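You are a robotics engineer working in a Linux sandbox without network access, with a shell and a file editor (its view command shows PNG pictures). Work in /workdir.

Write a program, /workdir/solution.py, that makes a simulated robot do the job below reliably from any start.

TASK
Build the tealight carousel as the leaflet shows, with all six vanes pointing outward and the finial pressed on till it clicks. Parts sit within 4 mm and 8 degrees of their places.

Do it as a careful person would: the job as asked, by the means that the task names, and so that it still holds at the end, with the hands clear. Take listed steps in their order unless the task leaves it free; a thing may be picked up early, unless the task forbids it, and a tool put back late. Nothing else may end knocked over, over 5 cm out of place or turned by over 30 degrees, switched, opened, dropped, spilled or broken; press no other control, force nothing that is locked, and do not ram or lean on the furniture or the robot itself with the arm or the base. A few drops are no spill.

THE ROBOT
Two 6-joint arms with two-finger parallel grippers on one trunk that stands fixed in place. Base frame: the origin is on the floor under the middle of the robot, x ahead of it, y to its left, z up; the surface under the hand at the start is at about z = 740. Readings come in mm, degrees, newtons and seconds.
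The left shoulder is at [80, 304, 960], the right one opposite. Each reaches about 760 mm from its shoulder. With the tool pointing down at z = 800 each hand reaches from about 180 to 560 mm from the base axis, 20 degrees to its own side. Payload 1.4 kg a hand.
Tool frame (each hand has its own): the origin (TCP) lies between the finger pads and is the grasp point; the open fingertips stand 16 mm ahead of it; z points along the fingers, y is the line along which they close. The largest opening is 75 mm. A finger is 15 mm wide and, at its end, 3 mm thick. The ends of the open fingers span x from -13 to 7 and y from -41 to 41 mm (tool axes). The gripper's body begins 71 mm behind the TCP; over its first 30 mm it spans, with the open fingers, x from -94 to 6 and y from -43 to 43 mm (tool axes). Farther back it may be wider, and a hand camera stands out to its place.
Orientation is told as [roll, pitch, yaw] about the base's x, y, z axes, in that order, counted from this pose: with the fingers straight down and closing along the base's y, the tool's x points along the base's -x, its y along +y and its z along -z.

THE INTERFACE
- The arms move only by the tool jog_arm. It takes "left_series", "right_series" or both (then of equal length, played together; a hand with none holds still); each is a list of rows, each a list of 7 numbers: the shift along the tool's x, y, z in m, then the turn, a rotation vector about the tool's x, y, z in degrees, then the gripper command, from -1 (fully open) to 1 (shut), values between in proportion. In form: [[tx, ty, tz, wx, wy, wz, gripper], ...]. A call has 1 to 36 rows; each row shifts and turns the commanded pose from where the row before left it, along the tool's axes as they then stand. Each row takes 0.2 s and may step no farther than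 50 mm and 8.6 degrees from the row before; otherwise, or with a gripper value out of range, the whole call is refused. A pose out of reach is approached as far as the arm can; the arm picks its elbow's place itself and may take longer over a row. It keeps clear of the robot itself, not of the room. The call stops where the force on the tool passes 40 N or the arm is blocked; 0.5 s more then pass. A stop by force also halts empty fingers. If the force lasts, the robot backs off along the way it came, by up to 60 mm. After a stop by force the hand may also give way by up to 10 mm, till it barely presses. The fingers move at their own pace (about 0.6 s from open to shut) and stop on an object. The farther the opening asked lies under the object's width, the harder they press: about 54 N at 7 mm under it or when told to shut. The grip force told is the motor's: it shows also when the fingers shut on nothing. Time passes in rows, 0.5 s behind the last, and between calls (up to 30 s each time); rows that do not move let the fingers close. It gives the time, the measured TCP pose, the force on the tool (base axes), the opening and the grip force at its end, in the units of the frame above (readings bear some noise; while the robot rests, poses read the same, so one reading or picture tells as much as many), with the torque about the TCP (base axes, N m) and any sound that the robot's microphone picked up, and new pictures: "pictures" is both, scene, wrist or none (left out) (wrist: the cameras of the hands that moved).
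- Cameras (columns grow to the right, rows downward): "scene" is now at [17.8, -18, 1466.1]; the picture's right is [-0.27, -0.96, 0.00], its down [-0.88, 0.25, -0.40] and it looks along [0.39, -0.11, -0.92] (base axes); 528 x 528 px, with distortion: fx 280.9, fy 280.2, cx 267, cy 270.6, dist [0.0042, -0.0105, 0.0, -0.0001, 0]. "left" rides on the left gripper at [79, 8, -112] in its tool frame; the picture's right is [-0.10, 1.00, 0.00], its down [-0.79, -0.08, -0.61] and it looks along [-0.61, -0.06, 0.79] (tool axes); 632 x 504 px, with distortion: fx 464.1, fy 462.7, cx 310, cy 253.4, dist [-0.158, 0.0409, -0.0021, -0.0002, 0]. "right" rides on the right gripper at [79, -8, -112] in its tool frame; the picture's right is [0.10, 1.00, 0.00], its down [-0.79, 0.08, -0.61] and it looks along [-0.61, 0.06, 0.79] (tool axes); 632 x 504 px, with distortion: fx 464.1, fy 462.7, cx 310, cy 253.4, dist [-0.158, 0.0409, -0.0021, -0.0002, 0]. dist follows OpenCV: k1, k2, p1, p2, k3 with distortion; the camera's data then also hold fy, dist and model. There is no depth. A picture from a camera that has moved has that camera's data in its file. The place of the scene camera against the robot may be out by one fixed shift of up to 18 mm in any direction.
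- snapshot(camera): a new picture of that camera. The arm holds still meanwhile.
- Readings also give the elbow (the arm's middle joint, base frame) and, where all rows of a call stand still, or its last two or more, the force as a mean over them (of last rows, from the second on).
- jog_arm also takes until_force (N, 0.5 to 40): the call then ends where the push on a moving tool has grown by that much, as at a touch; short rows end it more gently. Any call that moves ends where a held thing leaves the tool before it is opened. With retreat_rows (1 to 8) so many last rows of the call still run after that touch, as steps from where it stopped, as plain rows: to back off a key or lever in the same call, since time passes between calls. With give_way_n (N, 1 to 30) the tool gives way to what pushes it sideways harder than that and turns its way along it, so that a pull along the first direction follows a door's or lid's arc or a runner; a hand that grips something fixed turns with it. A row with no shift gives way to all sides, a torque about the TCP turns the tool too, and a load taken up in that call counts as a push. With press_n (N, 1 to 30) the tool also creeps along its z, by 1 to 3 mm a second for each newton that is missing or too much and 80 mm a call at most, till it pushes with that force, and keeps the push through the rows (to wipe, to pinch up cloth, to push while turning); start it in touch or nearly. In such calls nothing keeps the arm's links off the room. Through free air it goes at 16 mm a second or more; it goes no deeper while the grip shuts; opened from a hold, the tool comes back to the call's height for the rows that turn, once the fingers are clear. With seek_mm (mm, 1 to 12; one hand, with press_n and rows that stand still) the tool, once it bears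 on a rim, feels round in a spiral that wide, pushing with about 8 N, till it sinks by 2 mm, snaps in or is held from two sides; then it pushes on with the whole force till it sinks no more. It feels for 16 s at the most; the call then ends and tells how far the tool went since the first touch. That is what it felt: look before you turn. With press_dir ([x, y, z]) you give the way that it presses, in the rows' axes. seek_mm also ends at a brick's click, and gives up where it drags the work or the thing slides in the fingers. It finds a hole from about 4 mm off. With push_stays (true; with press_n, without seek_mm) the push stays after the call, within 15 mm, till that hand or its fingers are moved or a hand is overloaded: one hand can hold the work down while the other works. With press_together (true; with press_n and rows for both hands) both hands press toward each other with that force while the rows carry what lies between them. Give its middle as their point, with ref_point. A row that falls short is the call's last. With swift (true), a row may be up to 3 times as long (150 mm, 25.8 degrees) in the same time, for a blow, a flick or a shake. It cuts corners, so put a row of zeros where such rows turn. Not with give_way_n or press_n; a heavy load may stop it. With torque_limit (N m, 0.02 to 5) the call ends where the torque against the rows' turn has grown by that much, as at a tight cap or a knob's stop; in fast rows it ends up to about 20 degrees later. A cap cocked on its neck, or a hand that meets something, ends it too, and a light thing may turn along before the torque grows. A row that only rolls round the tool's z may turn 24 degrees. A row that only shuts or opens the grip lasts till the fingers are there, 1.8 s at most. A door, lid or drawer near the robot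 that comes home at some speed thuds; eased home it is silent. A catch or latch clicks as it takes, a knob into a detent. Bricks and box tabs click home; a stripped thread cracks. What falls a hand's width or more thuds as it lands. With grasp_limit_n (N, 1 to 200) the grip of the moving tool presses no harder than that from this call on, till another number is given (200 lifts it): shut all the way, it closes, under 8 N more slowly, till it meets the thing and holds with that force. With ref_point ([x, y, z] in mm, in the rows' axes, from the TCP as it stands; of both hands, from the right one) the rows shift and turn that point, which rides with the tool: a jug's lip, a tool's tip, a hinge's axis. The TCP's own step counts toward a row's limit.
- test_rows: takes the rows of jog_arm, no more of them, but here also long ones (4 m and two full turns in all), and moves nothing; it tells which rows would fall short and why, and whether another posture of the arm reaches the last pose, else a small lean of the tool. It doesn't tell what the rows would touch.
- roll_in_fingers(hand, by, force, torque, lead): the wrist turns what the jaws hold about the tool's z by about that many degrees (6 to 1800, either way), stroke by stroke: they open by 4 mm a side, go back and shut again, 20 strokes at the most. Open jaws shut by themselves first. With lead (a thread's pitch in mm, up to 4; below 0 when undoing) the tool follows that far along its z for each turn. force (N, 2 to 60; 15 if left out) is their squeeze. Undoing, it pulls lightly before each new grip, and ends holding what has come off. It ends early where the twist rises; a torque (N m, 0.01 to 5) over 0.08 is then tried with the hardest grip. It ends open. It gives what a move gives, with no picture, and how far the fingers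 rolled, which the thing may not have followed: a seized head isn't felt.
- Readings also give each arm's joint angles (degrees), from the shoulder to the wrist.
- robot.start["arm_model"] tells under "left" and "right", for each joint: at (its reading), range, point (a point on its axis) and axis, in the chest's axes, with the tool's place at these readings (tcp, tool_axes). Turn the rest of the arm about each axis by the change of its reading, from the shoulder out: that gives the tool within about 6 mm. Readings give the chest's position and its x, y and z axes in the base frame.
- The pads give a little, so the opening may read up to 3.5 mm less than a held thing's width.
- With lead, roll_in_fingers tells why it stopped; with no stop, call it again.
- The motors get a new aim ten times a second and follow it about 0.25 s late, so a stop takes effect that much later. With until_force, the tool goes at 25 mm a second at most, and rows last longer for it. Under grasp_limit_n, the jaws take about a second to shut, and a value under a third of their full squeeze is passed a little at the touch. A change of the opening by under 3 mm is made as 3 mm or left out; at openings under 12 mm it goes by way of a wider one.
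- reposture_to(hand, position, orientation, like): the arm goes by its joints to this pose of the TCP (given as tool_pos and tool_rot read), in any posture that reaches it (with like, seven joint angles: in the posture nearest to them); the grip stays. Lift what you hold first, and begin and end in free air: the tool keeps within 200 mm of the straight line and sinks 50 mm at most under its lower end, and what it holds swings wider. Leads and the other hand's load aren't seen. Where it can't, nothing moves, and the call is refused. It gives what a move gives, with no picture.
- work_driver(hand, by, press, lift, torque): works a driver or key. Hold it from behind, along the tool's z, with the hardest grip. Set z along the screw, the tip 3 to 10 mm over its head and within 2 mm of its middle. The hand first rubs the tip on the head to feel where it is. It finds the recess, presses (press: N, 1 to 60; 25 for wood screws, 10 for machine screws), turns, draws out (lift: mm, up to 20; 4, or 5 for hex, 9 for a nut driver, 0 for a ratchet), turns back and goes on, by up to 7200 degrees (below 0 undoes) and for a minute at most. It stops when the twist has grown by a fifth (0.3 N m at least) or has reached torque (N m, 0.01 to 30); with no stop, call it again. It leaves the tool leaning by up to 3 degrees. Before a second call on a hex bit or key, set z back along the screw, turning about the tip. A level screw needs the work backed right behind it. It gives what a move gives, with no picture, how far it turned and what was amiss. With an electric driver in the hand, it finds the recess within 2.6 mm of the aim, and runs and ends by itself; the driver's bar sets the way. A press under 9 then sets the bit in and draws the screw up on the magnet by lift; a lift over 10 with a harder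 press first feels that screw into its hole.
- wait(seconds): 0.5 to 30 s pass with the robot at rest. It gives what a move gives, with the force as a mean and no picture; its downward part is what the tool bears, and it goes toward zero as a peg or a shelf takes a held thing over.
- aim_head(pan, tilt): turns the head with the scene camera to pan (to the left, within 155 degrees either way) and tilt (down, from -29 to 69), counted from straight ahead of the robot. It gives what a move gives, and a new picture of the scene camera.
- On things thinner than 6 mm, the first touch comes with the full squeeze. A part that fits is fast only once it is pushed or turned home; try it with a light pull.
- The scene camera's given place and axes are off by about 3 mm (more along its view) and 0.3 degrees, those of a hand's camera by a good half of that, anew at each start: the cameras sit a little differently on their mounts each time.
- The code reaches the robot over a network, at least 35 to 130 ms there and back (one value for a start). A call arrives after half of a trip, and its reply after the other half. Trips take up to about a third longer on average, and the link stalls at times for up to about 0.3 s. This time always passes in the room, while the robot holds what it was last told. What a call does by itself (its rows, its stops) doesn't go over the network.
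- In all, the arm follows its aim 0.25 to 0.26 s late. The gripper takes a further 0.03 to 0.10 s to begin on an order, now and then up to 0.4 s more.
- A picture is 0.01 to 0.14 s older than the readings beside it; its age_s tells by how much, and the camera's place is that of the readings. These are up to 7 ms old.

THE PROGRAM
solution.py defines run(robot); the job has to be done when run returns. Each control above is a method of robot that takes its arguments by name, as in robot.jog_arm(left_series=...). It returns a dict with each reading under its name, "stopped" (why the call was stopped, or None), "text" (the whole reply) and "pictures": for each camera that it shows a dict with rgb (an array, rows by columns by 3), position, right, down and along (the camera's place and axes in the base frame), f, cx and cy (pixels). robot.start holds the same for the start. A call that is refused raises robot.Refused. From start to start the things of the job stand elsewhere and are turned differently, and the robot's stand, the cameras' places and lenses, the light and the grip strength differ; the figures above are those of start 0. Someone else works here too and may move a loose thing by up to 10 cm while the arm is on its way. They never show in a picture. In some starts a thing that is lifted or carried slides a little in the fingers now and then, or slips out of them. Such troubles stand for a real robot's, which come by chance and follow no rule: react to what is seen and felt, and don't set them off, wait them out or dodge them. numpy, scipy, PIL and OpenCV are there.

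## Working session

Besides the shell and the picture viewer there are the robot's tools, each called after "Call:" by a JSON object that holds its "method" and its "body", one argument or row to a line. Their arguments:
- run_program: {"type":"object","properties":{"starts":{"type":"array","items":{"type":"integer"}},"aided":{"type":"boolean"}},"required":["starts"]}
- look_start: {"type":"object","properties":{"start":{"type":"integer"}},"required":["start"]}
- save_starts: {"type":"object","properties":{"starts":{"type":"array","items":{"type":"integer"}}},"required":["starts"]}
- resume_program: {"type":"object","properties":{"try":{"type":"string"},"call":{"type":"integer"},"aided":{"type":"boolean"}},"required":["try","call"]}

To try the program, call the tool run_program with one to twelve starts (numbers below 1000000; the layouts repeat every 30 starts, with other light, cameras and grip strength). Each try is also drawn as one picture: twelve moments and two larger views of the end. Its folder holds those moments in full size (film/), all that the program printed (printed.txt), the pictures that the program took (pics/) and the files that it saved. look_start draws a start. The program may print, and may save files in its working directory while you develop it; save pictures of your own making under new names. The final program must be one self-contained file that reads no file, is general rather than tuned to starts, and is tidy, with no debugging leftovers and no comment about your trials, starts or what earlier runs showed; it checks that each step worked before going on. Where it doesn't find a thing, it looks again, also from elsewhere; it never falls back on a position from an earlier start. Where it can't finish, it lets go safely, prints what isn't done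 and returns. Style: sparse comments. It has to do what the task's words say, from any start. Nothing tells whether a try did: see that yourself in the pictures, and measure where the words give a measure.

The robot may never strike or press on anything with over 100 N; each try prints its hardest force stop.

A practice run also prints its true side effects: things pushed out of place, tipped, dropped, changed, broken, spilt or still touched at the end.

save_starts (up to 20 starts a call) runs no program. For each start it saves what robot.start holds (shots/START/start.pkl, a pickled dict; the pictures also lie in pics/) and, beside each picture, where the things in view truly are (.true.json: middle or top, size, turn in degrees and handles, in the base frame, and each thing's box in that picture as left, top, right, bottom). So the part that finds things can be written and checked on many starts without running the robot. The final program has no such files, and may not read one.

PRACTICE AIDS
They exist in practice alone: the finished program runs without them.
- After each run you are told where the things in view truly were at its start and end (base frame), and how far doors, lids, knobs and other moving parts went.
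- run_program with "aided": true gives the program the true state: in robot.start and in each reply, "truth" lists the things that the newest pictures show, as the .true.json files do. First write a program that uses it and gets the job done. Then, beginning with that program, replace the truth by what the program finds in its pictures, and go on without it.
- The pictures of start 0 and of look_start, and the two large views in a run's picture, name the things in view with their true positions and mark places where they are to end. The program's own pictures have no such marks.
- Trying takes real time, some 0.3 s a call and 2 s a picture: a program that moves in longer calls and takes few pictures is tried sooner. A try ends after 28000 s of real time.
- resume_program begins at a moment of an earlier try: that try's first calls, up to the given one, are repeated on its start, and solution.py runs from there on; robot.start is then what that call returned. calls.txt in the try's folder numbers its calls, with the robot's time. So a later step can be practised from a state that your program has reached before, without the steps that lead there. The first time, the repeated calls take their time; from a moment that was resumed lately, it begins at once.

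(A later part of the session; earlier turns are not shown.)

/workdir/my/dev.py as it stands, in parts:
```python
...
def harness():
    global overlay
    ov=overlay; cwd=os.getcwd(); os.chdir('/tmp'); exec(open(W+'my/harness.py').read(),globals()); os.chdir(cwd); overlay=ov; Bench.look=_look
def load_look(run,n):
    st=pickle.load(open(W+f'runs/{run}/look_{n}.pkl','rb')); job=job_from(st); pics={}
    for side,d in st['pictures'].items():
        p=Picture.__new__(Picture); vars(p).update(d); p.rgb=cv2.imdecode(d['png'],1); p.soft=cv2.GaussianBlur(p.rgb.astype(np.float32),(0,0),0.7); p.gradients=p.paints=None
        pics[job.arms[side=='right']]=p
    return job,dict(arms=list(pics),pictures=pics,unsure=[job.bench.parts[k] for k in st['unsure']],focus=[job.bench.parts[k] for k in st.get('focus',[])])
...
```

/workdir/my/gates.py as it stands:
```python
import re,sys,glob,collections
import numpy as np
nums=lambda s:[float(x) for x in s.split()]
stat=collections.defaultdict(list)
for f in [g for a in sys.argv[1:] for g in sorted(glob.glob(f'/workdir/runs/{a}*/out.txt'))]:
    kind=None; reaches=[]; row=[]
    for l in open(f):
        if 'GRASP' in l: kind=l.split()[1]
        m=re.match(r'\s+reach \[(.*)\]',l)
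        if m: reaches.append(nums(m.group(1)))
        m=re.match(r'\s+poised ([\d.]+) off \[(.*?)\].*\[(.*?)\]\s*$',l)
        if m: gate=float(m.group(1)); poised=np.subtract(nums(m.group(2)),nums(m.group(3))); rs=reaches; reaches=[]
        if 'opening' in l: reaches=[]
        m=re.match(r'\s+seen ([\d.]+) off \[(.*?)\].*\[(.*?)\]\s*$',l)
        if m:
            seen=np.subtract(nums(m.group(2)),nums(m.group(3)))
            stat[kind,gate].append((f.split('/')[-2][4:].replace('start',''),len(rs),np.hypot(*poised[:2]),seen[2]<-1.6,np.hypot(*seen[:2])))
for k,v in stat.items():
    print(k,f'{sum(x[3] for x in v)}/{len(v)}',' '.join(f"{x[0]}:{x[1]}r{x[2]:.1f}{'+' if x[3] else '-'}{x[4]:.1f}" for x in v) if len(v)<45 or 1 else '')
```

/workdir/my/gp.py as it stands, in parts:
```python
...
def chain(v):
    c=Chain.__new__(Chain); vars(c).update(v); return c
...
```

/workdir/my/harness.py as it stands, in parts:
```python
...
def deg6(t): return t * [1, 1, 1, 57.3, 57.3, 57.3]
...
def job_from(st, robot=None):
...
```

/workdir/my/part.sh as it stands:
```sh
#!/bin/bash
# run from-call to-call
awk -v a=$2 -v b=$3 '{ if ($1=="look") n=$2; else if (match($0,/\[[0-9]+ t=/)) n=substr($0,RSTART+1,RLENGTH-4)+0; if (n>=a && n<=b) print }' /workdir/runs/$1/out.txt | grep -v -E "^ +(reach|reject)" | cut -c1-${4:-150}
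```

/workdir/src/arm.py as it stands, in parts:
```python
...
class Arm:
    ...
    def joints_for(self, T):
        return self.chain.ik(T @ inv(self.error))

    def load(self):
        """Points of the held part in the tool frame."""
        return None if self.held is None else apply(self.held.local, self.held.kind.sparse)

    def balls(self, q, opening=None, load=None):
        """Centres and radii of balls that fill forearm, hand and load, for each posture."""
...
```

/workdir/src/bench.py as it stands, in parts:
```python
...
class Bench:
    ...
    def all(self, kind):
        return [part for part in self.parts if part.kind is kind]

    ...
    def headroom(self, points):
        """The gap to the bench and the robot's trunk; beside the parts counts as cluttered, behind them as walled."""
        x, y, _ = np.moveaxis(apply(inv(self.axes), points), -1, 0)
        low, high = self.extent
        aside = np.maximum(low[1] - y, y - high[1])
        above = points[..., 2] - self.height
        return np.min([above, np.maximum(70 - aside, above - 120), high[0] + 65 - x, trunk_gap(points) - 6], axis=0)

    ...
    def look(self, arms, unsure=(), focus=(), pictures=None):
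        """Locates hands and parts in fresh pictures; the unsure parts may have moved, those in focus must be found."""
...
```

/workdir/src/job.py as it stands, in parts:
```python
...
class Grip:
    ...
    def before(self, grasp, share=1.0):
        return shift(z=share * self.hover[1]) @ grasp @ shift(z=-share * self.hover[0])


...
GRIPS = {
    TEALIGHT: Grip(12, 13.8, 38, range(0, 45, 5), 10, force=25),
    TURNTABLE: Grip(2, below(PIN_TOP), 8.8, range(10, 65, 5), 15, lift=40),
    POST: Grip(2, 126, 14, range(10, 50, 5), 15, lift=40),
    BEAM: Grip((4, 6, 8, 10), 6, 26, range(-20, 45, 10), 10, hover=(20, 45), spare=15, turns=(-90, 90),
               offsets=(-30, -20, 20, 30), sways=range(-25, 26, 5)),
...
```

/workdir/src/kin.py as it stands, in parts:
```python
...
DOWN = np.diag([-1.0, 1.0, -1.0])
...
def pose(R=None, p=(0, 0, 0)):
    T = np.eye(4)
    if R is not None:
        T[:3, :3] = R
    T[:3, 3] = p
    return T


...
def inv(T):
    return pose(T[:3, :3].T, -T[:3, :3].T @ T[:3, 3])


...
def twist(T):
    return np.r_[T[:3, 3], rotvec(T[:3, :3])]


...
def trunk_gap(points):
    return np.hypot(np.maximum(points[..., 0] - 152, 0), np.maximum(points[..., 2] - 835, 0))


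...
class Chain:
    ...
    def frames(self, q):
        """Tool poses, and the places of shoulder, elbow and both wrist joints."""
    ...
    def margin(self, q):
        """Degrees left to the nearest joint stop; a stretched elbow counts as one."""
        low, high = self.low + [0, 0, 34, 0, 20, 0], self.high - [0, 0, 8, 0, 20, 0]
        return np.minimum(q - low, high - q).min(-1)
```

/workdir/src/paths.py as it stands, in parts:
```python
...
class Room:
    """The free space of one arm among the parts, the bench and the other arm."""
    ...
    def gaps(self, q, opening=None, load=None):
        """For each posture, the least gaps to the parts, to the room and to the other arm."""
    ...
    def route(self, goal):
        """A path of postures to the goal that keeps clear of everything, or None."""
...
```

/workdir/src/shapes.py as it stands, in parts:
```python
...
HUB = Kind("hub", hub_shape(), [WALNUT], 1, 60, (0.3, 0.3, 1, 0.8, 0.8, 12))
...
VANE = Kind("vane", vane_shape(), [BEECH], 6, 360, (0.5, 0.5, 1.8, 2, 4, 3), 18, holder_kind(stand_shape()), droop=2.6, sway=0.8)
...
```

```bash
cd /workdir; my/part.sh 029_start8 492 562 200 | cut -c1-200 | head -90
```

```text
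  look 493 r 987/1153 d=0.2mm,0.1° l 1896/2173 d=0.1mm,0.1° held 0.87/108 [ 0.   0.   0.   0.  -0.1 -0.2] 1.8s
 STEER [ 0.55 -0.8   0.  ] -0.23 off [-0.46  0.56  4.07] tilt [-4.48  4.26] yaw -0.5 beam [ 460. -205.] -90.0 hub [ 459. -204.] 98.0 turn [ 460. -205.] -92.0 
  look 496 r 996/1153 d=0.4mm,0.0° l 1895/2169 d=0.1mm,0.0° held 0.86/103 [-0.   0.  -0.   0.  -0.1 -0.1] 1.8s
  look 500 r 1005/1167 d=0.3mm,0.3° l 1970/2254 d=0.1mm,0.0° 5.7s
 END off [ 0.29  0.07 -0.28] tilt [2.41 0.81] yaw 0.5 (np.float64(0.694560669456067), np.int64(239)) beam [ 460. -205.] -90.0 hub [ 460. -205.] 98.0 turn [ 460. -205.] -92.0 [500 t=1191]
 GRASP vane right 25.0 0.66 [500 t=1191]
  look 503 r 1434/1623 d=4.3mm,4.5° vane23:0.59/41 2.1s
  look 505 r 1203/1364 d=1.1mm,0.2° holder18:0.59/29 0.6s
  look 508 r 1098/1253 d=0.3mm,0.1° 0.4s
 TROUBLE the hand doesn't get to the vane [508 t=1221]
 GRASP vane right 20.0 0.12 [508 t=1221]
  look 512 r 1429/1600 d=3.9mm,1.0° 1.0s
  look 514 r 1151/1393 d=0.9mm,0.1° holder18:0.40/47 1.7s
  look 516 r 1045/1203 d=0.6mm,0.1° 0.6s
    opening 12.0 [-1.38 -0.4   1.28] 
  look 519 r 1247/1354 d=0.2mm,0.2° held 0.82/73 [ 0.3 -0.   0.6  0.1 -0.6 -0. ] 0.8s
  look 523 r 833/927 d=8.0mm,1.6° l 1744/1985 d=1.4mm,0.3° held 0.76/205 [-0.1 -0.2 -0.1 -0.5  0.1 -0.1] 6.6s
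    hover off [-0.77 -9.56 44.34] tilt [-0.31  2.3 ] yaw -0.3 2 
  look 528 r 956/1070 d=0.9mm,0.2° l 1735/1974 d=0.6mm,0.1° held 0.80/202 [ 0.  -0.  -0.1 -0.1  0.1  0.1] 1.3s
    poised 15.6 off [-0.18 -0.48 21.1 ] tilt [-0.27 -0.08] yaw 0.0 [ 0.   0.  15.6] 
    tap [ 0.05  0.31 -3.97] [3.5 0.2 0.9] 
  look 531 r 1023/1167 d=0.4mm,0.1° l 1731/1962 d=0.1mm,0.0° held 0.78/183 [ 0.   0.  -0.   0.  -0.1 -0. ] 2.2s
    seen 15.6 off [-0.17 -0.13 11.52] tilt [0.34 0.04] yaw -0.2 [ 0.   0.  15.6] 
    sink [ 0.08 -0.18  3.77] [ 0.4 -1.   0.7] 
    sink [ 1.52 -1.21 -1.21] [1.3 0.5 0.3] 
  look 535 r 1095/1256 d=0.4mm,0.0° l 1695/1931 d=0.2mm,0.1° held 0.86/119 [-0.  0.  0.  0.  0. -0.] 6.4s
    sunk off [-0.21 -0.27 -0.2 ] tilt [-1.99  0.53] yaw -0.2 
 STEER [-1.75 -0.38  0.  ] -60.16 off [-0.21 -0.27 -0.2 ] tilt [-1.99  0.53] yaw -0.2 beam [ 461. -205.] -90.0 hub [ 463. -205.] 98.0 turn [ 461. -205.] -92.0 
  look 539 r 1042/1206 d=3.6mm,4.2° l 1685/1932 d=0.1mm,0.0° held 0.84/123 [ 0.2  0.   0.2 -0.  -0.2  0. ] 1.9s
 STEER [1.33 0.99 0.  ] -0.58 off [-0.59  0.34  3.63] tilt [-3.68  3.37] yaw -0.6 beam [ 460. -205.] -90.0 hub [ 459. -206.] 39.0 turn [ 459. -206.] -94.0 
  look 542 r 1081/1234 d=0.7mm,0.1° l 1678/1951 d=0.1mm,0.1° held 0.86/117 [ 0.  -0.  -0.  -0.  -0.1 -0. ] 1.7s
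 STEER [ 1.24 -0.68  0.  ] 0.64 off [-0.41  0.48  1.89] tilt [-2.27  4.  ] yaw -0.2 beam [ 460. -205.] -90.0 hub [ 459. -205.] 38.0 turn [ 459. -205.] -94.0 
  look 546 r 1058/1226 d=0.5mm,0.2° l 1757/2038 d=0.1mm,0.0° 6.0s
 END off [ 0.28  0.31 -0.09] tilt [1.79 0.47] yaw 1.8 (np.float64(0.7025862068965517), np.int64(232)) beam [ 460. -205.] -90.0 hub [ 460. -205.] 38.0 turn [ 460. -205.] -94.0 [546 t=1332]
 GRASP vane right 25.0 0.12 [546 t=1332]
  look 549 r 1310/1469 d=4.2mm,4.3° 2.0s
  look 551 r 1098/1210 d=0.7mm,0.2° 0.6s
  look 554 r 999/1108 d=0.9mm,0.2° holder18:0.53/34 0.5s
 TROUBLE the hand doesn't get to the vane [554 t=1360]
 GRASP vane right 20.0 -0.34 [554 t=1360]
 TROUBLE the right arm finds no way [556 t=1369]
 GRASP vane right 20.0 0.38 [556 t=1369]
 TROUBLE the right arm finds no way [557 t=1372]
 GRASP vane right 20.0 -0.34 [557 t=1372]
 TROUBLE the right arm finds no way [558 t=1376]
 GRASP vane right 20.0 0.38 [558 t=1376]
 TROUBLE the right arm finds no way [559 t=1380]
 GRASP vane right 20.0 -0.34 [559 t=1380]
 TROUBLE the right arm finds no way [560 t=1384]
FAILED vanes the right arm finds no way
```

```bash
cd /workdir && my/part.sh 029_start11 556 582 200 | head -50; echo; my/part.sh 029_start5 240 335 200 | head -120
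```

```text
  look 556 r 896/1083 d=0.1mm,0.1° l 1890/2133 d=0.1mm,0.0° held 0.86/110 [ 0.   0.   0.  -0.  -0.1 -0.1] 1.8s
  look 560 r 938/1149 d=0.7mm,0.3° l 1954/2230 d=0.1mm,0.0° 5.7s
 END off [ 0.06  0.04 -0.2 ] tilt [2.52 0.26] yaw 0.2 (np.float64(0.6394849785407726), np.int64(233)) beam [ 460. -205.] -90.0 hub [ 461. -205.] 98.0 turn [ 460. -205.] -92.0 [560 t=1353]
 GRASP vane right 25.0 0.79 [560 t=1353]
  look 563 r 1382/1556 d=7.6mm,4.2° 2.0s
  look 565 r 1060/1254 d=0.3mm,0.2° 0.6s
  look 570 r 939/1105 d=0.4mm,0.1° holder20:0.53/34 0.5s
  look 574 r 931/1122 d=0.6mm,0.1° holder20:0.57/35 0.2s
 TROUBLE the hand doesn't get to the vane [574 t=1406]
 GRASP vane right 20.0 0.68 [574 t=1406]
 TROUBLE the right arm finds no way [576 t=1416]
 GRASP vane right 20.0 0.39 [576 t=1416]
 TROUBLE the right arm finds no way [577 t=1419]
 GRASP vane right 20.0 0.49 [577 t=1419]
 TROUBLE the right arm finds no way [578 t=1424]
 GRASP vane right 20.0 0.39 [578 t=1424]
 TROUBLE the right arm finds no way [579 t=1428]
 GRASP vane right 20.0 0.68 [579 t=1428]
 TROUBLE the right arm finds no way [580 t=1434]
FAILED vanes the right arm finds no way

  look 241 r 375/428 d=0.2mm,0.3° 0.2s
  look 246 r 315/369 d=0.8mm,0.2° 0.2s
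  look 251 r 265/386 d=0.4mm,0.1° vane14:0.18/60 0.1s
  look 256 r 315/365 d=0.5mm,0.1° 0.2s
  look 261 r 314/368 d=1.1mm,0.5° 0.5s
 TROUBLE the hand doesn't get to the beam [261 t=666]
 GRASP beam right 15.0 89.23 [263 t=673]
  look 267 r 365/469 d=4.9mm,6.2° base0:0.09/44 1.7s
  look 269 r 351/447 d=0.5mm,0.4° 0.2s
  look 274 r 344/439 d=1.0mm,0.1° 0.2s
 TROUBLE the hand doesn't get to the beam [274 t=706]
 GRASP beam right 14.11 -96.05 [275 t=710]
  look 278 r 510/694 d=4.8mm,5.7° vane20:0.47/160 0.5s
  look 280 r 539/644 d=0.5mm,0.2° 0.3s
  look 285 r 456/547 d=1.0mm,0.1° 0.2s
    opening 25.3 [ 0.   -0.12 -1.1 ] 
  look 288 r 343/426 d=0.7mm,0.1° held 0.81/183 [ 0.5  0.4  1.4  3.   0.5 -0.7] holder21:0.53/60 0.6s
 TROUBLE the beam's seat is out of reach [288 t=746]
  look 290 r 348/424 d=0.9mm,0.5° held 0.80/185 [ 0.  -0.  -0.1  0.1  0.  -0. ] 0.7s
    hover off [ 2.76 -2.37 27.7 ] tilt [0.56 2.04] yaw -4.0 1 
    sink [-0.82 -0.99 18.21] [-4.5  0.8 -1.3] 
    sink [ 0.96 -0.25 10.14] [-3.7  2.  -0.6] 
    sink [ 2.75 -0.63  2.57] [ 2.  -0.5  1.6] 
    sink [ 1.91 -1.35  2.59] [-5.2  1.2  2.1] 
  look 295 r 311/347 d=1.0mm,0.2° held 0.72/180 [ 0.   0.  -0.1  0.  -0.  -0. ] 0.3s
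    sunk off [4.04 0.02 2.18] tilt [-0.44 -0.72] yaw -0.4 
    sink [ 3.2  -0.79  1.62] [-1.1 -0.4  1.8] 
  look 297 r 313/341 d=0.4mm,0.1° held 0.72/184 [-0. -0. -0. -0. -0.  0.] 0.3s
    sunk off [ 3.23 -1.07  2.13] tilt [-0.66 -0.35] yaw 0.3 
    sink [ 3.01 -0.59  1.97] [-3.6  0.9  2.7] 
  look 299 r 306/334 d=0.1mm,0.0° held 0.77/183 [-0.2  0.3  0.5  2.5 -0.6 -0.2] 2.4s
    sunk off [ 2.61 -1.41  1.94] tilt [1.95 0.4 ] yaw 0.5 
  look 302 r 398/894 d=0.0mm,0.0° beam10:0.01/256 holder21:0.37/276 2.1s
 END off [0. 0. 0.] tilt [ 0. -0.] yaw 0.0 (np.float64(0.0078125), np.int64(256)) beam [ 586. -461.] -90.0 hub [514.  -6.] -80.0 turn [ 464. -202.] -90.0 [302 t=772]
  look 305 r 614/1265 d=0.0mm,0.0° base0:0.39/95 post3:0.00/88 beam10:0.12/213 turntable15:0.00/33 holder21:0.28/208 4.8s
  look 308 r 556/970 d=7.4mm,3.6° post3:0.00/41 beam10:0.01/155 holder21:0.34/215 3.0s
 TROUBLE the beam has left its seat [308 t=802]
  look 311 r 1078/1484 d=14.6mm,6.6° vane11:0.17/29 holder18:0.45/85 holder20:0.45/175 0.9s
      found beam [ 587. -467.] [  0.9  282.     0.8    0.76   0.75]
 GRASP beam right 22.27 -92.06 [311 t=818]
  look 314 r 308/389 d=10.1mm,5.6° 0.4s
  look 316 r 385/470 d=2.2mm,0.2° vane12:0.57/122 0.2s
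  look 319 r 272/358 d=1.9mm,0.1° vane12:0.55/85 holder20:0.53/68 0.2s
 TROUBLE the hand doesn't get to the beam [319 t=840]
 GRASP beam right 15.0 89.76 [320 t=843]
  look 323 r 450/564 d=6.2mm,5.6° holder20:0.59/44 0.5s
  look 325 r 379/483 d=0.8mm,0.4° 0.3s
  look 329 r 335/437 d=0.7mm,0.1° holder20:0.53/32 0.2s
    opening 26.8 [0.61 1.13 1.71] 
  look 332 r 182/223 d=0.7mm,0.1° held 0.71/181 [ 0.  -0.3 -0.  -0.2  0.4 -0.1] 2.5s
```

```bash
cd /workdir && cat my/part.sh; for r in 029_start8 029_start11 029_start5 029_start3; do echo == $r; grep -B14 "TROUBLE the hand doesn't get" runs/$r/out.txt | cut -c1-150 | grep -v "^--" | grep -E "reach|GRASP|TROUBLE|look"; done
```

```text
#!/bin/bash
# run from-call to-call
awk -v a=$2 -v b=$3 '{ if ($1=="look") n=$2; else if (match($0,/\[[0-9]+ t=/)) n=substr($0,RSTART+1,RLENGTH-4)+0; if (n>=a && n<=b) print }' /workdir/runs/$1/out.txt | grep -v -E "^ +(reach|reject)" | cut -c1-${4:-150}
== 029_start8
  look 490 r 982/1151 d=0.6mm,0.1° l 1897/2152 d=0.1mm,0.0° held 0.82/103 [ 0.   0.  -0.  -0.  -0.1 -0.1] 1.7s
  look 493 r 987/1153 d=0.2mm,0.1° l 1896/2173 d=0.1mm,0.1° held 0.87/108 [ 0.   0.   0.   0.  -0.1 -0.2] 1.8s
  look 496 r 996/1153 d=0.4mm,0.0° l 1895/2169 d=0.1mm,0.0° held 0.86/103 [-0.   0.  -0.   0.  -0.1 -0.1] 1.8s
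  look 500 r 1005/1167 d=0.3mm,0.3° l 1970/2254 d=0.1mm,0.0° 5.7s
 GRASP vane right 25.0 0.66 [500 t=1191]
  look 503 r 1434/1623 d=4.3mm,4.5° vane23:0.59/41 2.1s
  look 505 r 1203/1364 d=1.1mm,0.2° holder18:0.59/29 0.6s
      reach [ 1.48 -0.6  -6.08]
      reach [ 0.67  0.5  -5.18]
  look 508 r 1098/1253 d=0.3mm,0.1° 0.4s
 TROUBLE the hand doesn't get to the vane [508 t=1221]
  look 539 r 1042/1206 d=3.6mm,4.2° l 1685/1932 d=0.1mm,0.0° held 0.84/123 [ 0.2  0.   0.2 -0.  -0.2  0. ] 1.9s
  look 542 r 1081/1234 d=0.7mm,0.1° l 1678/1951 d=0.1mm,0.1° held 0.86/117 [ 0.  -0.  -0.  -0.  -0.1 -0. ] 1.7s
  look 546 r 1058/1226 d=0.5mm,0.2° l 1757/2038 d=0.1mm,0.0° 6.0s
 GRASP vane right 25.0 0.12 [546 t=1332]
  look 549 r 1310/1469 d=4.2mm,4.3° 2.0s
  look 551 r 1098/1210 d=0.7mm,0.2° 0.6s
      reach [ 1.38 -0.01 -6.09]
      reach [-0.1  -0.87 -5.25]
  look 554 r 999/1108 d=0.9mm,0.2° holder18:0.53/34 0.5s
 TROUBLE the hand doesn't get to the vane [554 t=1360]
== 029_start11
  look 560 r 938/1149 d=0.7mm,0.3° l 1954/2230 d=0.1mm,0.0° 5.7s
 GRASP vane right 25.0 0.79 [560 t=1353]
  look 563 r 1382/1556 d=7.6mm,4.2° 2.0s
  look 565 r 1060/1254 d=0.3mm,0.2° 0.6s
      reach [-0.14 -0.59 -3.62]
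      reach [ 0.46  0.23 -3.78]
      reach [ 1.55 -0.47 -3.98]
      reach [-0.5  -0.66 -3.97]
  look 570 r 939/1105 d=0.4mm,0.1° holder20:0.53/34 0.5s
      reach [ 1.08 -0.34 -4.52]
      reach [-0.74  0.46 -3.8 ]
      reach [ 0.27  1.35 -4.63]
  look 574 r 931/1122 d=0.6mm,0.1° holder20:0.57/35 0.2s
 TROUBLE the hand doesn't get to the vane [574 t=1406]
== 029_start5
      reach [-2.29  0.79 -2.45]
      reach [-1.38  1.22 -2.44]
      reach [ 2.35 -2.74 -2.36]
  look 251 r 265/386 d=0.4mm,0.1° vane14:0.18/60 0.1s
      reach [-0.69  1.58 -2.62]
      reach [-0.81  1.81 -2.85]
      reach [-0.48 -0.2  -2.32]
      reach [-1.7  -1.79 -2.22]
  look 256 r 315/365 d=0.5mm,0.1° 0.2s
      reach [-1.59 -1.08 -2.58]
      reach [-1.08 -0.1  -2.48]
      reach [-2.18 -1.79 -2.48]
      reach [-1.97 -1.4  -2.28]
  look 261 r 314/368 d=1.1mm,0.5° 0.5s
 TROUBLE the hand doesn't get to the beam [261 t=666]
 GRASP beam right 15.0 89.23 [263 t=673]
  look 267 r 365/469 d=4.9mm,6.2° base0:0.09/44 1.7s
  look 269 r 351/447 d=0.5mm,0.4° 0.2s
      reach [ 3.95 -0.03 -3.29]
      reach [-2.11 -0.12 -2.72]
      reach [-2.22  0.98 -1.62]
      reach [  1.96  -4.52 -10.61]
  look 274 r 344/439 d=1.0mm,0.1° 0.2s
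 TROUBLE the hand doesn't get to the beam [274 t=706]
  look 302 r 398/894 d=0.0mm,0.0° beam10:0.01/256 holder21:0.37/276 2.1s
  look 305 r 614/1265 d=0.0mm,0.0° base0:0.39/95 post3:0.00/88 beam10:0.12/213 turntable15:0.00/33 holder21:0.28/208 4.8s
  look 308 r 556/970 d=7.4mm,3.6° post3:0.00/41 beam10:0.01/155 holder21:0.34/215 3.0s
 TROUBLE the beam has left its seat [308 t=802]
  look 311 r 1078/1484 d=14.6mm,6.6° vane11:0.17/29 holder18:0.45/85 holder20:0.45/175 0.9s
 GRASP beam right 22.27 -92.06 [311 t=818]
  look 314 r 308/389 d=10.1mm,5.6° 0.4s
  look 316 r 385/470 d=2.2mm,0.2° vane12:0.57/122 0.2s
      reach [ -4.8   -1.44 -23.24]
      reach [ -7.28   0.16 -22.64]
  look 319 r 272/358 d=1.9mm,0.1° vane12:0.55/85 holder20:0.53/68 0.2s
 TROUBLE the hand doesn't get to the beam [319 t=840]
== 029_start3
      reach [-1.66 -0.11 -2.34]
      reach [ 2.19 -3.36 -2.14]
      reach [-0.42  2.82 -2.18]
  look 251 r 342/392 d=0.5mm,0.0° 0.1s
      reach [-1.06 -1.73 -2.91]
      reach [-0.28  0.15 -2.67]
      reach [-0.28  1.34 -2.56]
      reach [-1.05 -0.36 -2.6 ]
  look 256 r 341/389 d=0.3mm,0.1° 0.1s
      reach [-1.57 -0.78 -2.7 ]
      reach [-1.58 -0.56 -2.62]
      reach [-1.49  0.32 -2.49]
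      reach [-1.7   0.13 -2.39]
  look 261 r 340/390 d=0.4mm,0.1° 0.1s
 TROUBLE the hand doesn't get to the beam [261 t=708]
```

```bash
cd /workdir && cat > my/t5.py <<'E'
exec(open('/workdir/my/dev.py').read()); harness()
for run,n in [('029_start8',508),('029_start8',554),('029_start11',574),('029_start5',261),('029_start5',274),('029_start5',319),('029_start3',261)]:
    job,k=load_look(run,n); b=job.bench; arm=job.arms[1]; fit=b.look(**k); part=k['focus'][0]
    print(run,n,'q',arm.q,'aim-q',arm.aim-arm.q,'margin',arm.chain.margin(arm.q).round(1),'F',arm.force,'err',deg6(twist(arm.error)))
    room=Room(b,arm,[part],alone=True); print('   gaps',room.gaps(arm.q),'own',Room(b,arm,alone=True).gaps(arm.q), 'local',deg6(twist(inv(part.pose)@arm.pose@pose(DOWN))),(inv(part.pose)@arm.pose)[:3,3])
print(arm.chain.low,arm.chain.high)
E
python3 my/t5.py; sed -n 60,154p src/kin.py
```

```text
029_start8 508 q [-23.94   4.62 147.7    4.78  78.2  -18.71] aim-q [ 0.38  0.94  0.25 -1.84  0.42  0.33] margin 19.3 F [ 0.9 -0.2 -1.4] err [ 2.61  3.45  3.3   1.65  3.14 -3.37]
   gaps [[46.54 -4.02   inf]] own [[11.79 -4.02   inf]] local [ -5.53  -0.74  27.29   0.33 -24.85  -0.23] [-5.53 -0.74 27.29]
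029_start8 554 q [-23.34   4.57 147.63   4.88  78.8  -18.33] aim-q [-0.33  0.96  0.29 -1.83 -0.24 -0.05] margin 19.4 F [-0.1 -1.3 -0.6] err [ 2.32  3.29  3.57  1.59  3.08 -3.34]
   gaps [[47.09 -2.99   inf]] own [[12.41 -2.99   inf]] local [ -4.91  -0.11  27.42  -0.02 -24.69  -0.07] [-4.91 -0.11 27.42]
029_start11 574 q [-22.63   3.67 148.83   3.06  79.98 -25.62] aim-q [ 0.43  0.78  0.26 -1.59  0.31  0.38] margin 18.2 F [ 2.  -1.1 -1.3] err [ 1.    7.84  3.62 -0.08  3.76  4.57]
   gaps [[46.74 -0.49   inf]] own [[12.19 -0.49   inf]] local [ -4.31  -0.32  26.73  -0.05 -24.98   0.08] [-4.31 -0.32 26.73]
029_start5 261 q [-22.56  62.15  60.93  36.52  93.22  68.75] aim-q [-0.04 -0.12 -0.29  0.12  0.15 -0.04] margin 24.9 F [-9.1  3.9  9.4] err [-1.71  0.31 -5.49 -3.07  0.64  0.77]
   gaps [[33.08  2.97   inf]] own [[4.3  2.97  inf]] local [-0.14 25.4  16.16 23.33  8.61 87.25] [-0.14 25.4  16.16]
029_start5 274 q [ -8.71  58.71  64.94  44.59  90.38 -94.58] aim-q [-0.42  1.24 -0.44 -1.61  0.07 -0.11] margin 23.4 F [-8.3  1.8  7.6] err [-0.4  -2.14 -1.97  2.83 -1.4   0.69]
   gaps [[38.87 12.15   inf]] own [[ 3.48 12.15   inf]] local [  3.62 -35.35  22.97 -11.6   11.27 -88.98] [  3.62 -35.35  22.97]
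029_start5 319 q [-22.92  59.81  60.99  37.21  92.27  68.09] aim-q [ 0.17  1.53  1.05 -1.33  1.54  0.28] margin 25.0 F [-11.1   5.4  12. ] err [-2.81  1.13 -5.2  -2.66  1.28  0.87]
   gaps [[18.36 24.07   inf]] own [[ 4.04 24.07   inf]] local [-4.43 28.1  38.08 24.72 10.13 86.97] [-4.43 28.1  38.08]
029_start3 261 q [-23.68  62.25  60.66  36.89  91.79  65.77] aim-q [-0.01 -0.15 -0.21  0.05  0.03 -0.07] margin 24.7 F [-9.7  2.5 10.3] err [ 4.16  5.68 -3.1  -2.46 -0.59  2.37]
   gaps [[30.93  2.79   inf]] own [[4.5  2.79  inf]] local [ 0.9  27.63 16.12 23.7   8.22 86.83] [ 0.9  27.63 16.12]
[-100.  -88.    2.  -88.    2. -118.] [100. 118. 175.  88. 178. 118.]


def apply(T, pts):
    return np.asarray(pts, float) @ T[:3, :3].T + T[:3, 3]


def twist(T):
    return np.r_[T[:3, 3], rotvec(T[:3, :3])]


def nudged(T, delta):
    return T @ pose(rot(delta[3:]), delta[:3])


def heading(T):
    return math.degrees(math.atan2(T[1, 0] - T[0, 1], T[0, 0] + T[1, 1]))


def tilt(T):
    return math.degrees(math.acos(np.clip(T[2, 2], -1, 1)))


def wrap(deg, period=360):
    return (deg + period / 2) % period - period / 2


def pointing(yaw, lean, p=(0, 0, 0)):
    """A tool pose with the fingers leaning forward from straight down, towards the given heading."""
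    return pose(rz(yaw) @ ry(-lean) @ DOWN, p)


def trunk_gap(points):
    return np.hypot(np.maximum(points[..., 0] - 152, 0), np.maximum(points[..., 2] - 835, 0))


def read_pose(reply, side):
    roll, pitch, yaw = reply[side + "_tool_rot"]
    return pose(rz(yaw) @ ry(pitch) @ rx(roll) @ DOWN, reply[side + "_tool_pos"])


class Chain:
    """Kinematics of one arm in the base frame, for many postures at once; degrees, signed as on the right arm."""

    JOINTS = [0, 1, 3, 4, 5, 6]

    def __init__(self, start, side):
        model = start["arm_model"][side]
        at = np.array(model["at"], float)[self.JOINTS]
        points = np.array(model["point"], float)[self.JOINTS] + start["chest position"]
        self.low, self.high = np.array(model["range"], float)[self.JOINTS].T
        self.low[0], self.high[0] = -100, 100
        self.home = read_pose(start, side)
        self.foot = points[0]
        roll_axis = unit(model["axis"][6])
        wrist = points[5] + roll_axis * ((points[4] - points[5]) @ roll_axis)
        self.wrist = (wrist - start["chest position"] - model["tcp"]) @ np.array(model["tool_axes"], float).T * [1, 0, 1]
        flat = (np.vstack([points[:4], wrist]) - self.foot) @ rz(at[0] * model["axis"][0][2])
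        # The links as complex numbers (out + i up) in the arm's plane, with all joints at zero.
        self.links = np.diff(flat[:, 0] + 1j * flat[:, 2]) * np.exp(1j * np.radians(np.cumsum(np.r_[0, at[1:4]])))

    def frames(self, q):
        """Tool poses, and the places of shoulder, elbow and both wrist joints."""
        q = np.atleast_2d(q)
        pitch = np.cumsum(np.c_[np.zeros(len(q)), q[:, 1:4]], axis=1)
        flat = np.cumsum(self.links * np.exp(-1j * np.radians(pitch)), axis=1)
        swing = np.radians(q[:, :1])
        points = self.foot + np.stack([flat.real * np.cos(swing), flat.real * np.sin(swing), flat.imag], -1)
        hand = Rotation.from_euler("YXZ", np.c_[pitch[:, 3] - 180, 90 - q[:, 4], -q[:, 5]], degrees=True)
        T = np.tile(np.eye(4), (len(q), 1, 1))
        T[:, :3, :3] = (Rotation.from_rotvec(swing * [0, 0, 1]) * hand).as_matrix() @ DOWN
        T[:, :3, 3] = points[:, 3] - T[:, :3, :3] @ self.wrist
        return T, points

    def fk(self, q):
        T = self.frames(q)[0]
        return T[0] if np.ndim(q) == 1 else T

    def ik(self, goal):
        T = np.reshape(goal, (-1, 4, 4))
        wrist = T[:, :3, :3] @ self.wrist + T[:, :3, 3] - self.foot
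        swing = np.arctan2(wrist[:, 1], wrist[:, 0])
        hand = Rotation.from_rotvec(-swing[:, None] * [0, 0, 1]) * Rotation.from_matrix(T[:, :3, :3] @ DOWN)
        pitch, yaw, roll = hand.as_euler("YXZ").T
        offset, upper, lower, last = self.links
        span = np.hypot(wrist[:, 0], wrist[:, 1]) + 1j * wrist[:, 2] - offset + last * np.exp(-1j * pitch)
        bend = np.arccos(np.clip((np.abs(span) ** 2 - abs(upper) ** 2 - abs(lower) ** 2) / (2 * abs(upper * lower)), -1, 1))
        elbow = bend + np.angle(lower / upper)
        shoulder = np.angle((upper + lower * np.exp(-1j * elbow)) / span)
        q = np.degrees(np.c_[swing, shoulder, elbow, pitch + np.pi - shoulder - elbow, np.pi / 2 - yaw, -roll])
        return q[0] if np.ndim(goal) == 2 else q

    def margin(self, q):
        """Degrees left to the nearest joint stop; a stretched elbow counts as one."""
        low, high = self.low + [0, 0, 34, 0, 20, 0], self.high - [0, 0, 8, 0, 20, 0]
        return np.minimum(q - low, high - q).min(-1)
```

```bash
cd /workdir && cat > my/t5.py <<'E'
exec(open('/workdir/my/dev.py').read()); harness()
def why(b,arm,q):
    c,r=arm.balls(q); hands,joints=arm.chain.frames(q); c=c[0]
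    hr=b.headroom(c)-r; sh=np.linalg.norm(c-joints[0,0],axis=1)-62-r; tr=trunk_gap(c)-6-r; cam=trunk_gap((hands@arm.mount)[:,:3,3])-50
    print('   headroom',hr.min().round(1),hr.argmin(),c[hr.argmin()].round(),'shoulder',sh.min().round(1),sh.argmin(),'trunk',tr.min().round(1),tr.argmin(),'cam',cam.round(1),(hands@arm.mount)[0,:3,3].round(),'joints',joints[0].round().tolist())
for run,n in [('029_start8',508),('029_start8',516),('029_start8',554),('029_start11',574),('029_start5',261)]:
    job,k=load_look(run,n); b=job.bench; arm=job.arms[1]; fit=b.look(**k); part=k['focus'][0]
    print(run,n,'q',arm.q,arm.pose[:3,3],arm.read[:3,3]); why(b,arm,arm.q)
job=job_from(pickle.load(open(W+'runs/029_start8/state_556.pkl','rb'))); b=job.bench; arm=job.arms[1]
hub=b.all(HUB)[0]
for part in [p for p in b.all(VANE) if p.loose]:
  for lean in (10,15,20,25,30):
    G=GRIPS[VANE]; g=part.pose@G.poses[lean//5]; q=arm.joints_for(np.array([g,G.before(g)]))
    print(part.pose[:2,3],lean,Room(b,arm).gaps(q).round(1).tolist(),arm.chain.margin(q), Room(b,arm).route(q[1]) is not None)
print(Room(b,arm).gaps(arm.q)); why(b,arm,arm.q)
E
python3 my/t5.py; sed -n 505,510p runs/029_start8/calls.txt | cut -c1-400
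```

```text
029_start8 508 q [-23.94   4.62 147.7    4.78  78.2  -18.71] [ 307.6  -384.6   793.09] [ 308.4 -388.3  797. ]
   headroom 14.9 7 [ 192. -385.  867.] shoulder 74.3 7 trunk 14.9 7 cam [-4.] [ 188. -394.  864.] joints [[78.0, -308.0, 960.0], [98.0, -317.0, 1223.0], [250.0, -384.0, 1034.0], [276.0, -396.0, 966.0]]
029_start8 516 q [-37.55  15.3  133.77  13.99  76.77 -32.59] [ 307.97 -464.24  789.4 ] [ 308.2 -472.1  793.6]
   headroom 23.6 7 [ 199. -464.  872.] shoulder 121.4 3 trunk 23.6 7 cam [3.2] [ 193. -476.  869.] joints [[76.0, -312.0, 960.0], [131.0, -355.0, 1215.0], [272.0, -463.0, 1035.0], [289.0, -476.0, 965.0]]
029_start8 554 q [-23.34   4.57 147.63   4.88  78.8  -18.33] [ 308.46 -383.6   793.14] [ 308.9 -387.1  797.2]
   headroom 16.0 7 [ 193. -384.  867.] shoulder 74.3 7 trunk 16.0 7 cam [-3.] [ 188. -393.  865.] joints [[78.0, -308.0, 960.0], [98.0, -316.0, 1223.0], [251.0, -383.0, 1034.0], [278.0, -394.0, 966.0]]
029_start11 574 q [-22.63   3.67 148.83   3.06  79.98 -25.62] [ 310.27 -385.57  794.13] [ 310.2 -393.3  798.1]
   headroom 17.3 7 [ 194. -387.  867.] shoulder 76.2 7 trunk 17.3 7 cam [-0.5] [ 192. -408.  864.] joints [[78.0, -308.0, 960.0], [94.0, -314.0, 1224.0], [248.0, -378.0, 1034.0], [276.0, -390.0, 967.0]]
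029_start5 261 q [-22.56  62.15  60.93  36.52  93.22  68.75] [ 588.84 -486.76  772.73] [ 590.3 -486.1  767.2]
   headroom 3.0 17 [ 574. -483.  751.] shoulder 156.0 0 trunk 234.1 0 cam [351.7] [ 553. -386.  856.] joints [[79.0, -308.0, 960.0], [294.0, -397.0, 1083.0], [514.0, -489.0, 1000.0], [538.0, -498.0, 931.0]]
[ 312.17 -383.51] 10 [[10.1, 24.5, 502.9], [49.9, 66.4, 484.6]] [33.91 39.61] False
[ 312.17 -383.51] 15 [[9.9, 18.4, 496.8], [49.3, 58.2, 476.8]] [28.76 34.44] False
[ 312.17 -383.51] 20 [[9.6, 5.7, 491.3], [48.6, 51.5, 469.1]] [23.69 29.33] False
[ 312.17 -383.51] 25 [[9.4, -6.5, 486.3], [47.9, 38.1, 461.3]] [18.7  24.28] False
[ 312.17 -383.51] 30 [[9.2, -17.5, 482.3], [47.1, 24.5, 453.5]] [13.82 19.28] False
[ 312.43 -543.69] 10 [[10.3, 24.4, 584.0], [49.8, 47.1, 561.4]] [54.97 42.98] False
[ 312.43 -543.69] 15 [[10.0, 19.3, 577.5], [49.2, 47.1, 552.7]] [53.15 47.85] False
[ 312.43 -543.69] 20 [[9.7, 6.6, 572.0], [48.6, 47.2, 544.7]] [48.78 52.33] False
[ 312.43 -543.69] 25 [[9.4, -5.6, 567.5], [47.8, 38.9, 537.5]] [44.64 48.22] False
[ 312.43 -543.69] 30 [[9.2, -16.7, 564.4], [47.1, 25.4, 531.4]] [40.72 43.83] False
[[ 12.51  -2.85 483.7 ]]
   headroom 16.1 7 [ 193. -384.  867.] shoulder 74.4 7 trunk 16.1 7 cam [-2.8] [ 189. -393.  865.] joints [[78.0, -308.0, 960.0], [97.0, -316.0, 1223.0], [251.0, -382.0, 1034.0], [278.0, -394.0, 966.0]]
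505 1211.6 s snapshot
506 1216.2 s jog_arm
507 1220.9 s jog_arm
508 1221.0 s snapshot
509 1222.4 s jog_arm
510 1229.8 s jog_arm
```

```bash
cd /workdir && python3 my/gates.py 029; my/part.sh 029_start6 270 420 130 | grep -v -E "^  look|poised" | head -90
```

```text
('tealight', 6.2) 40/47 10:1r2.0-1.5 10:2r0.3+0.6 10:3r1.7+0.8 10:2r0.9+1.0 10:3r0.4-1.8 10:1r0.9+0.8 11:3r2.3+0.8 11:2r1.8+0.6 11:2r0.9-0.7 11:1r0.6+1.2 11:2r0.5+0.6 12:3r1.5-2.0 12:3r1.3-2.6 12:1r0.5+0.5 12:2r1.5+1.1 12:3r0.2+0.7 12:3r0.2+0.5 14:2r0.4+1.2 14:1r1.1+0.8 14:2r2.4+0.3 14:3r0.1+0.7 22:3r0.7+0.5 22:2r1.9+0.5 22:3r1.9+0.6 22:1r0.5-1.4 22:2r0.6+0.7 3:2r0.4+0.7 3:2r1.2-1.1 3:1r2.0+0.9 3:2r2.1+0.4 3:2r0.9+0.7 5:3r2.8+0.8 5:3r2.1+0.7 5:2r1.0+0.7 5:1r0.7+0.6 6:2r0.3+0.3 6:2r1.9+0.5 6:3r0.9+0.4 6:3r0.2+0.5 64:2r2.5+0.6 64:1r1.3+1.1 64:1r0.9+0.8 64:2r1.5+0.2 8:2r2.2+1.1 8:3r0.9+0.8 8:2r1.1+0.8 8:2r0.9+1.2
('turntable', 14.0) 10/13 10:2r0.5+0.3 11:3r1.6+0.7 12:2r3.8-3.1 12:3r0.4+0.5 14:2r1.6+0.4 22:3r2.6-2.9 22:1r0.1-2.9 22:2r0.7+0.3 3:2r0.6+0.2 5:3r0.4+0.6 6:2r0.2+0.3 64:2r1.7+1.2 8:2r0.8+0.6
('post', 14.0) 20/37 10:2r0.8-3.2 10:3r1.3+0.3 10:1r1.9+0.6 11:3r1.0-0.2 11:1r0.8-1.4 11:3r1.9+0.2 11:3r1.8-2.5 11:3r0.9+0.2 12:1r1.2+0.4 12:3r1.5-0.8 12:1r1.3-2.7 12:1r0.3-2.7 12:3r1.3+0.6 14:3r0.9+0.8 14:2r0.7+0.1 22:1r2.7+0.2 22:3r0.5-1.1 22:3r1.1-1.2 22:1r0.7-3.2 22:3r2.0-0.2 22:2r2.7-3.9 22:3r0.9-4.4 22:1r1.1-3.1 22:2r0.8-1.9 22:2r1.5+0.8 3:2r2.8+0.8 3:2r1.8+0.2 5:1r0.8+0.2 5:2r0.3-0.7 5:1r1.0+0.2 6:3r0.4+0.5 6:3r1.6+0.2 64:3r1.2+0.8 64:3r2.1-0.3 64:3r0.9+1.1 8:3r0.9+0.8 8:2r1.5+0.4
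('beam', 84.0) 11/17 10:2r3.2-0.4 10:2r1.0+0.9 11:1r2.5-0.8 11:1r1.0-2.3 11:1r0.2+0.5 12:3r2.7+0.2 14:2r0.2+0.7 22:3r1.3+0.9 3:2r1.7+0.3 5:2r1.0+0.4 6:1r1.4-1.3 6:1r1.0-2.0 6:1r1.1-2.2 6:1r0.9+0.5 6:3r1.5+0.1 64:3r1.6+1.4 8:3r0.7+1.0
('beam', 38.5) 10/46 10:1r1.4-1.6 10:1r0.9-1.0 10:1r1.1-0.3 10:2r0.7-1.0 10:3r1.7-1.5 10:3r0.5+0.9 11:1r0.4-5.9 11:3r0.6-2.9 11:1r0.6-2.7 11:1r0.7-5.7 11:1r1.0-4.3 11:3r0.8-5.6 11:1r0.4-3.1 11:1r0.5-2.9 11:2r0.3-6.8 11:1r0.3-5.5 11:3r0.9+0.4 12:1r1.1-3.9 12:1r1.4+0.6 14:1r1.0+0.4 22:3r0.4+0.8 3:2r0.4+0.4 5:3r1.1-1.5 5:3r0.7-2.8 5:3r1.4+0.4 6:2r1.4-5.9 6:1r0.8-3.6 6:2r0.7-4.3 6:2r0.8-7.1 6:2r0.9-4.5 6:3r0.3-4.4 6:2r0.9-2.2 6:1r0.6-6.5 6:2r0.3-4.1 6:2r1.0-3.8 6:1r0.9-2.4 6:1r0.7-3.1 6:2r0.4-3.4 6:1r0.7-2.2 6:2r1.0+0.7 64:2r0.8+0.3 8:3r1.4-5.0 8:1r1.2-2.7 8:2r0.4-5.5 8:2r0.8-6.3 8:1r0.1+0.9
('beam', 14.0) 10/20 10:1r0.3-2.8 10:2r1.5-3.3 10:1r0.7+0.1 11:1r2.4+1.0 12:3r1.4-0.7 12:1r1.0-4.0 12:2r0.4-4.0 12:3r0.4-5.1 12:1r0.3-3.9 12:3r0.6-2.9 12:1r1.4-2.0 12:3r0.3+1.4 14:2r0.6+0.6 22:1r1.1+0.4 3:1r0.7+0.5 5:2r1.1+0.4 6:2r1.4+1.0 64:1r0.2+0.0 8:1r0.4-2.9 8:3r0.5+1.0
('hub', 45.5) 10/10 10:3r0.6+0.4 11:2r0.7+0.6 12:1r1.4+0.2 14:3r0.4+0.3 22:3r2.5+0.3 3:3r0.6+0.2 5:3r0.5+0.4 6:2r2.0+0.3 64:2r2.4+0.6 8:3r0.4+0.4
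('vane', 15.6) 56/65 10:3r0.2+0.4 10:3r0.8+0.2 10:2r1.6+0.2 10:3r0.6+0.4 10:3r1.5-0.6 10:3r0.9+0.5 10:2r0.4+0.7 11:2r1.4+0.2 11:3r1.0+0.3 11:2r0.6+0.3 12:2r2.1+0.2 12:1r2.2+0.1 12:2r0.1+0.2 12:3r1.6-1.9 12:1r1.3+0.3 12:3r0.9-1.0 12:1r1.7+0.6 12:3r1.4+0.4 14:2r1.1+0.4 14:3r0.4+0.5 14:2r0.4+0.3 14:2r0.2+0.4 14:2r1.5+0.3 14:2r2.3-0.6 14:1r1.9-2.2 14:1r2.4+0.6 22:2r0.7-1.5 22:1r3.7-2.6 22:1r1.8+0.4 22:3r0.6+0.6 22:3r1.0+0.5 22:2r1.1+0.5 22:1r0.5+0.4 22:2r0.8+0.4 3:2r1.3+0.5 3:2r1.0+1.3 3:2r0.9+0.4 3:1r1.2+0.6 3:2r0.2+0.4 3:2r0.5+0.3 5:3r1.4+0.4 5:3r0.1-2.0 5:1r4.7+0.3 5:2r2.2+0.4 5:3r0.7+0.5 5:3r0.5+0.3 5:2r0.9+0.2 6:2r1.0+0.7 6:2r0.9+0.4 6:2r0.6+0.4 6:2r1.4+0.4 6:2r1.2+0.1 6:2r0.9+0.4 64:2r0.6+0.4 64:2r1.2+0.4 64:3r0.3+0.7 64:3r0.9+1.0 64:2r0.7+0.3 64:1r2.2+0.3 64:2r1.3+0.4 8:3r1.5+0.6 8:3r1.5-1.7 8:1r3.1+0.9 8:2r0.9+0.4 8:3r0.5+0.2
('finial', 10.9) 8/17 10:1r0.2-0.9 10:2r1.1+0.2 12:2r1.5-0.6 12:3r1.3+1.2 14:2r0.5-0.7 14:3r1.1-0.7 14:1r3.0-0.9 14:1r1.9-0.4 14:1r8.3+0.8 22:3r1.6+0.3 3:3r0.7-0.0 3:1r2.3-1.6 3:3r2.5+0.2 5:2r1.6-0.9 5:1r2.1+1.0 6:3r0.8+0.7 64:2r0.8+1.2
    seen 84.0 off [ 0.01  1.79 82.95] tilt [-0.04 -0.11] yaw 179.8 [-1.05  2.46 84.  ] 
    tap [ 2.09  0.33 -0.37] [ 1.2 -0.6  1.4] 
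    seen 84.0 off [ 0.53  3.05 83.91] tilt [-0.75  0.01] yaw 180.0 [-1.43  3.   84.  ] 
    tap [ 2.15  0.62 -0.25] [0.1 0.5 1.3] 
    seen 84.0 off [ 0.89  3.31 84.  ] tilt [-1.17 -0.15] yaw -179.9 [-1.16  2.4  84.  ] 
    tap [-0.   -0.46 -2.68] [-0.9  1.  -1. ] 
    seen 84.0 off [-0.71  1.63 81.21] tilt [-0.13  0.07] yaw 179.8 [-1.05  2.05 84.  ] 
    sink [-0.31  1.43 73.51] [ 0.9  0.4 -0.9] 
    sink [-0.31  1.13 67.31] [0.1 0.  0.7] 
    sink [-0.21  1.53 59.71] [-1.6 -0.7 -0.9] 
    sink [-0.11  1.43 59.61] [-0.5  0.8 -0.5] 
    tap [ 5.96  2.69 -0.62] [4.1 1.6 2.4] 
    seen 38.5 off [ 4.42  4.33 38.25] tilt [-1.02 -0.44] yaw -179.9 [-0.83  1.68 38.5 ] 
    tap [ 2.65  1.05 -0.66] [2.2 0.  2.6] 
    seen 38.5 off [ 2.72  2.43 38.1 ] tilt [-0.52 -0.24] yaw -180.0 [-0.83  1.68 38.5 ] 
    tap [ 3.9   1.67 -0.49] [2.4 0.6 0.9] 
    seen 38.5 off [ 3.34  2.56 38.17] tilt [-0.79 -0.37] yaw 179.8 [-0.83  1.68 38.5 ] 
    tap [ 6.28  3.56 -0.32] [1.9 0.4 0.4] 
    seen 38.5 off [ 5.74  4.38 38.43] tilt [-1.39 -0.62] yaw 179.8 [-0.83  1.68 38.5 ] 
    tap [ 3.53  1.36 -0.29] [ 1.3 -0.3  0.8] 
    seen 38.5 off [ 3.3   3.49 38.2 ] tilt [-0.85 -0.15] yaw -179.9 [-0.83  1.68 38.5 ] 
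    tap [ 4.05  1.73 -0.5 ] [1.5 1.8 0.8] 
    seen 38.5 off [ 2.96  3.98 38.13] tilt [-0.99 -0.16] yaw 180.0 [-0.83  1.68 38.5 ] 
    tap [ 1.79  0.16 -0.92] [1.  0.9 1.3] 
    seen 38.5 off [ 1.31  1.24 37.86] tilt [-0.58 -0.22] yaw 179.8 [-0.83  1.68 38.5 ] 
    tap [ 5.31  2.01 -0.34] [1.5 0.2 0.8] 
    seen 38.5 off [ 5.26  4.02 38.24] tilt [-1.19 -0.3 ] yaw 180.0 [-0.83  1.68 38.5 ] 
    tap [ 4.19  1.86 -0.52] [2.6 0.1 1.3] 
    seen 38.5 off [ 2.87  3.38 38.17] tilt [-0.87 -0.26] yaw 180.0 [-0.83  1.68 38.5 ] 
    tap [ 2.87  0.86 -0.46] [2.8 1.6 3.1] 
    seen 38.5 off [ 2.85  2.78 38.07] tilt [-0.69 -0.21] yaw 179.8 [-0.83  1.68 38.5 ] 
    tap [ 2.06  0.65 -0.41] [2.2 1.2 1.7] 
    seen 38.5 off [ 1.34  2.63 38.04] tilt [-0.55 -0.1 ] yaw 179.7 [-0.83  1.68 38.5 ] 
    tap [ 2.56  0.4  -0.39] [1.7 0.3 1.4] 
    seen 38.5 off [ 2.27  1.7  37.96] tilt [-0.59 -0.04] yaw 179.6 [-0.83  1.68 38.5 ] 
 TROUBLE the beam doesn't go in [375 t=907]
    hover off [  0.45   0.7  115.92] tilt [-1.09 -0.28] yaw -179.8 2 
    tap [-0.24  0.27 -2.35] [ 1.  -0.3 -0.2] 
    seen 84.0 off [-0.77  2.12 81.38] tilt [-0.39  0.15] yaw -179.9 [-0.82  2.26 84.  ] 
    sink [-0.02  1.7  73.93] [ 1.  -0.2  0.9] 
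    sink [ 0.23  1.12 65.17] [3.8 0.7 0.6] 
    sink [-0.06  1.91 55.97] [ 1.8  0.4 -0.3] 
    tap [ 3.24  1.34 -0.76] [2.3 0.5 1.7] 
    seen 38.5 off [ 2.57  3.05 37.74] tilt [-0.49 -0.42] yaw -179.9 [-0.64  1.88 38.5 ] 
    tap [ 1.99  0.52 -0.89] [-0.6  1.1  0.4] 
    seen 38.5 off [ 1.45  2.47 37.63] tilt [-0.58 -0.01] yaw -179.9 [-0.64  1.88 38.5 ] 
    tap [-0.56  0.53 -4.5 ] [ 1.3  0.8 -0.3] 
    seen 38.5 off [-1.06  2.5  34.07] tilt [0.21 0.15] yaw -179.9 [-0.64  1.88 38.5 ] 
    sink [-0.09  0.18 27.73] [2.6 0.6 1.2] 
```

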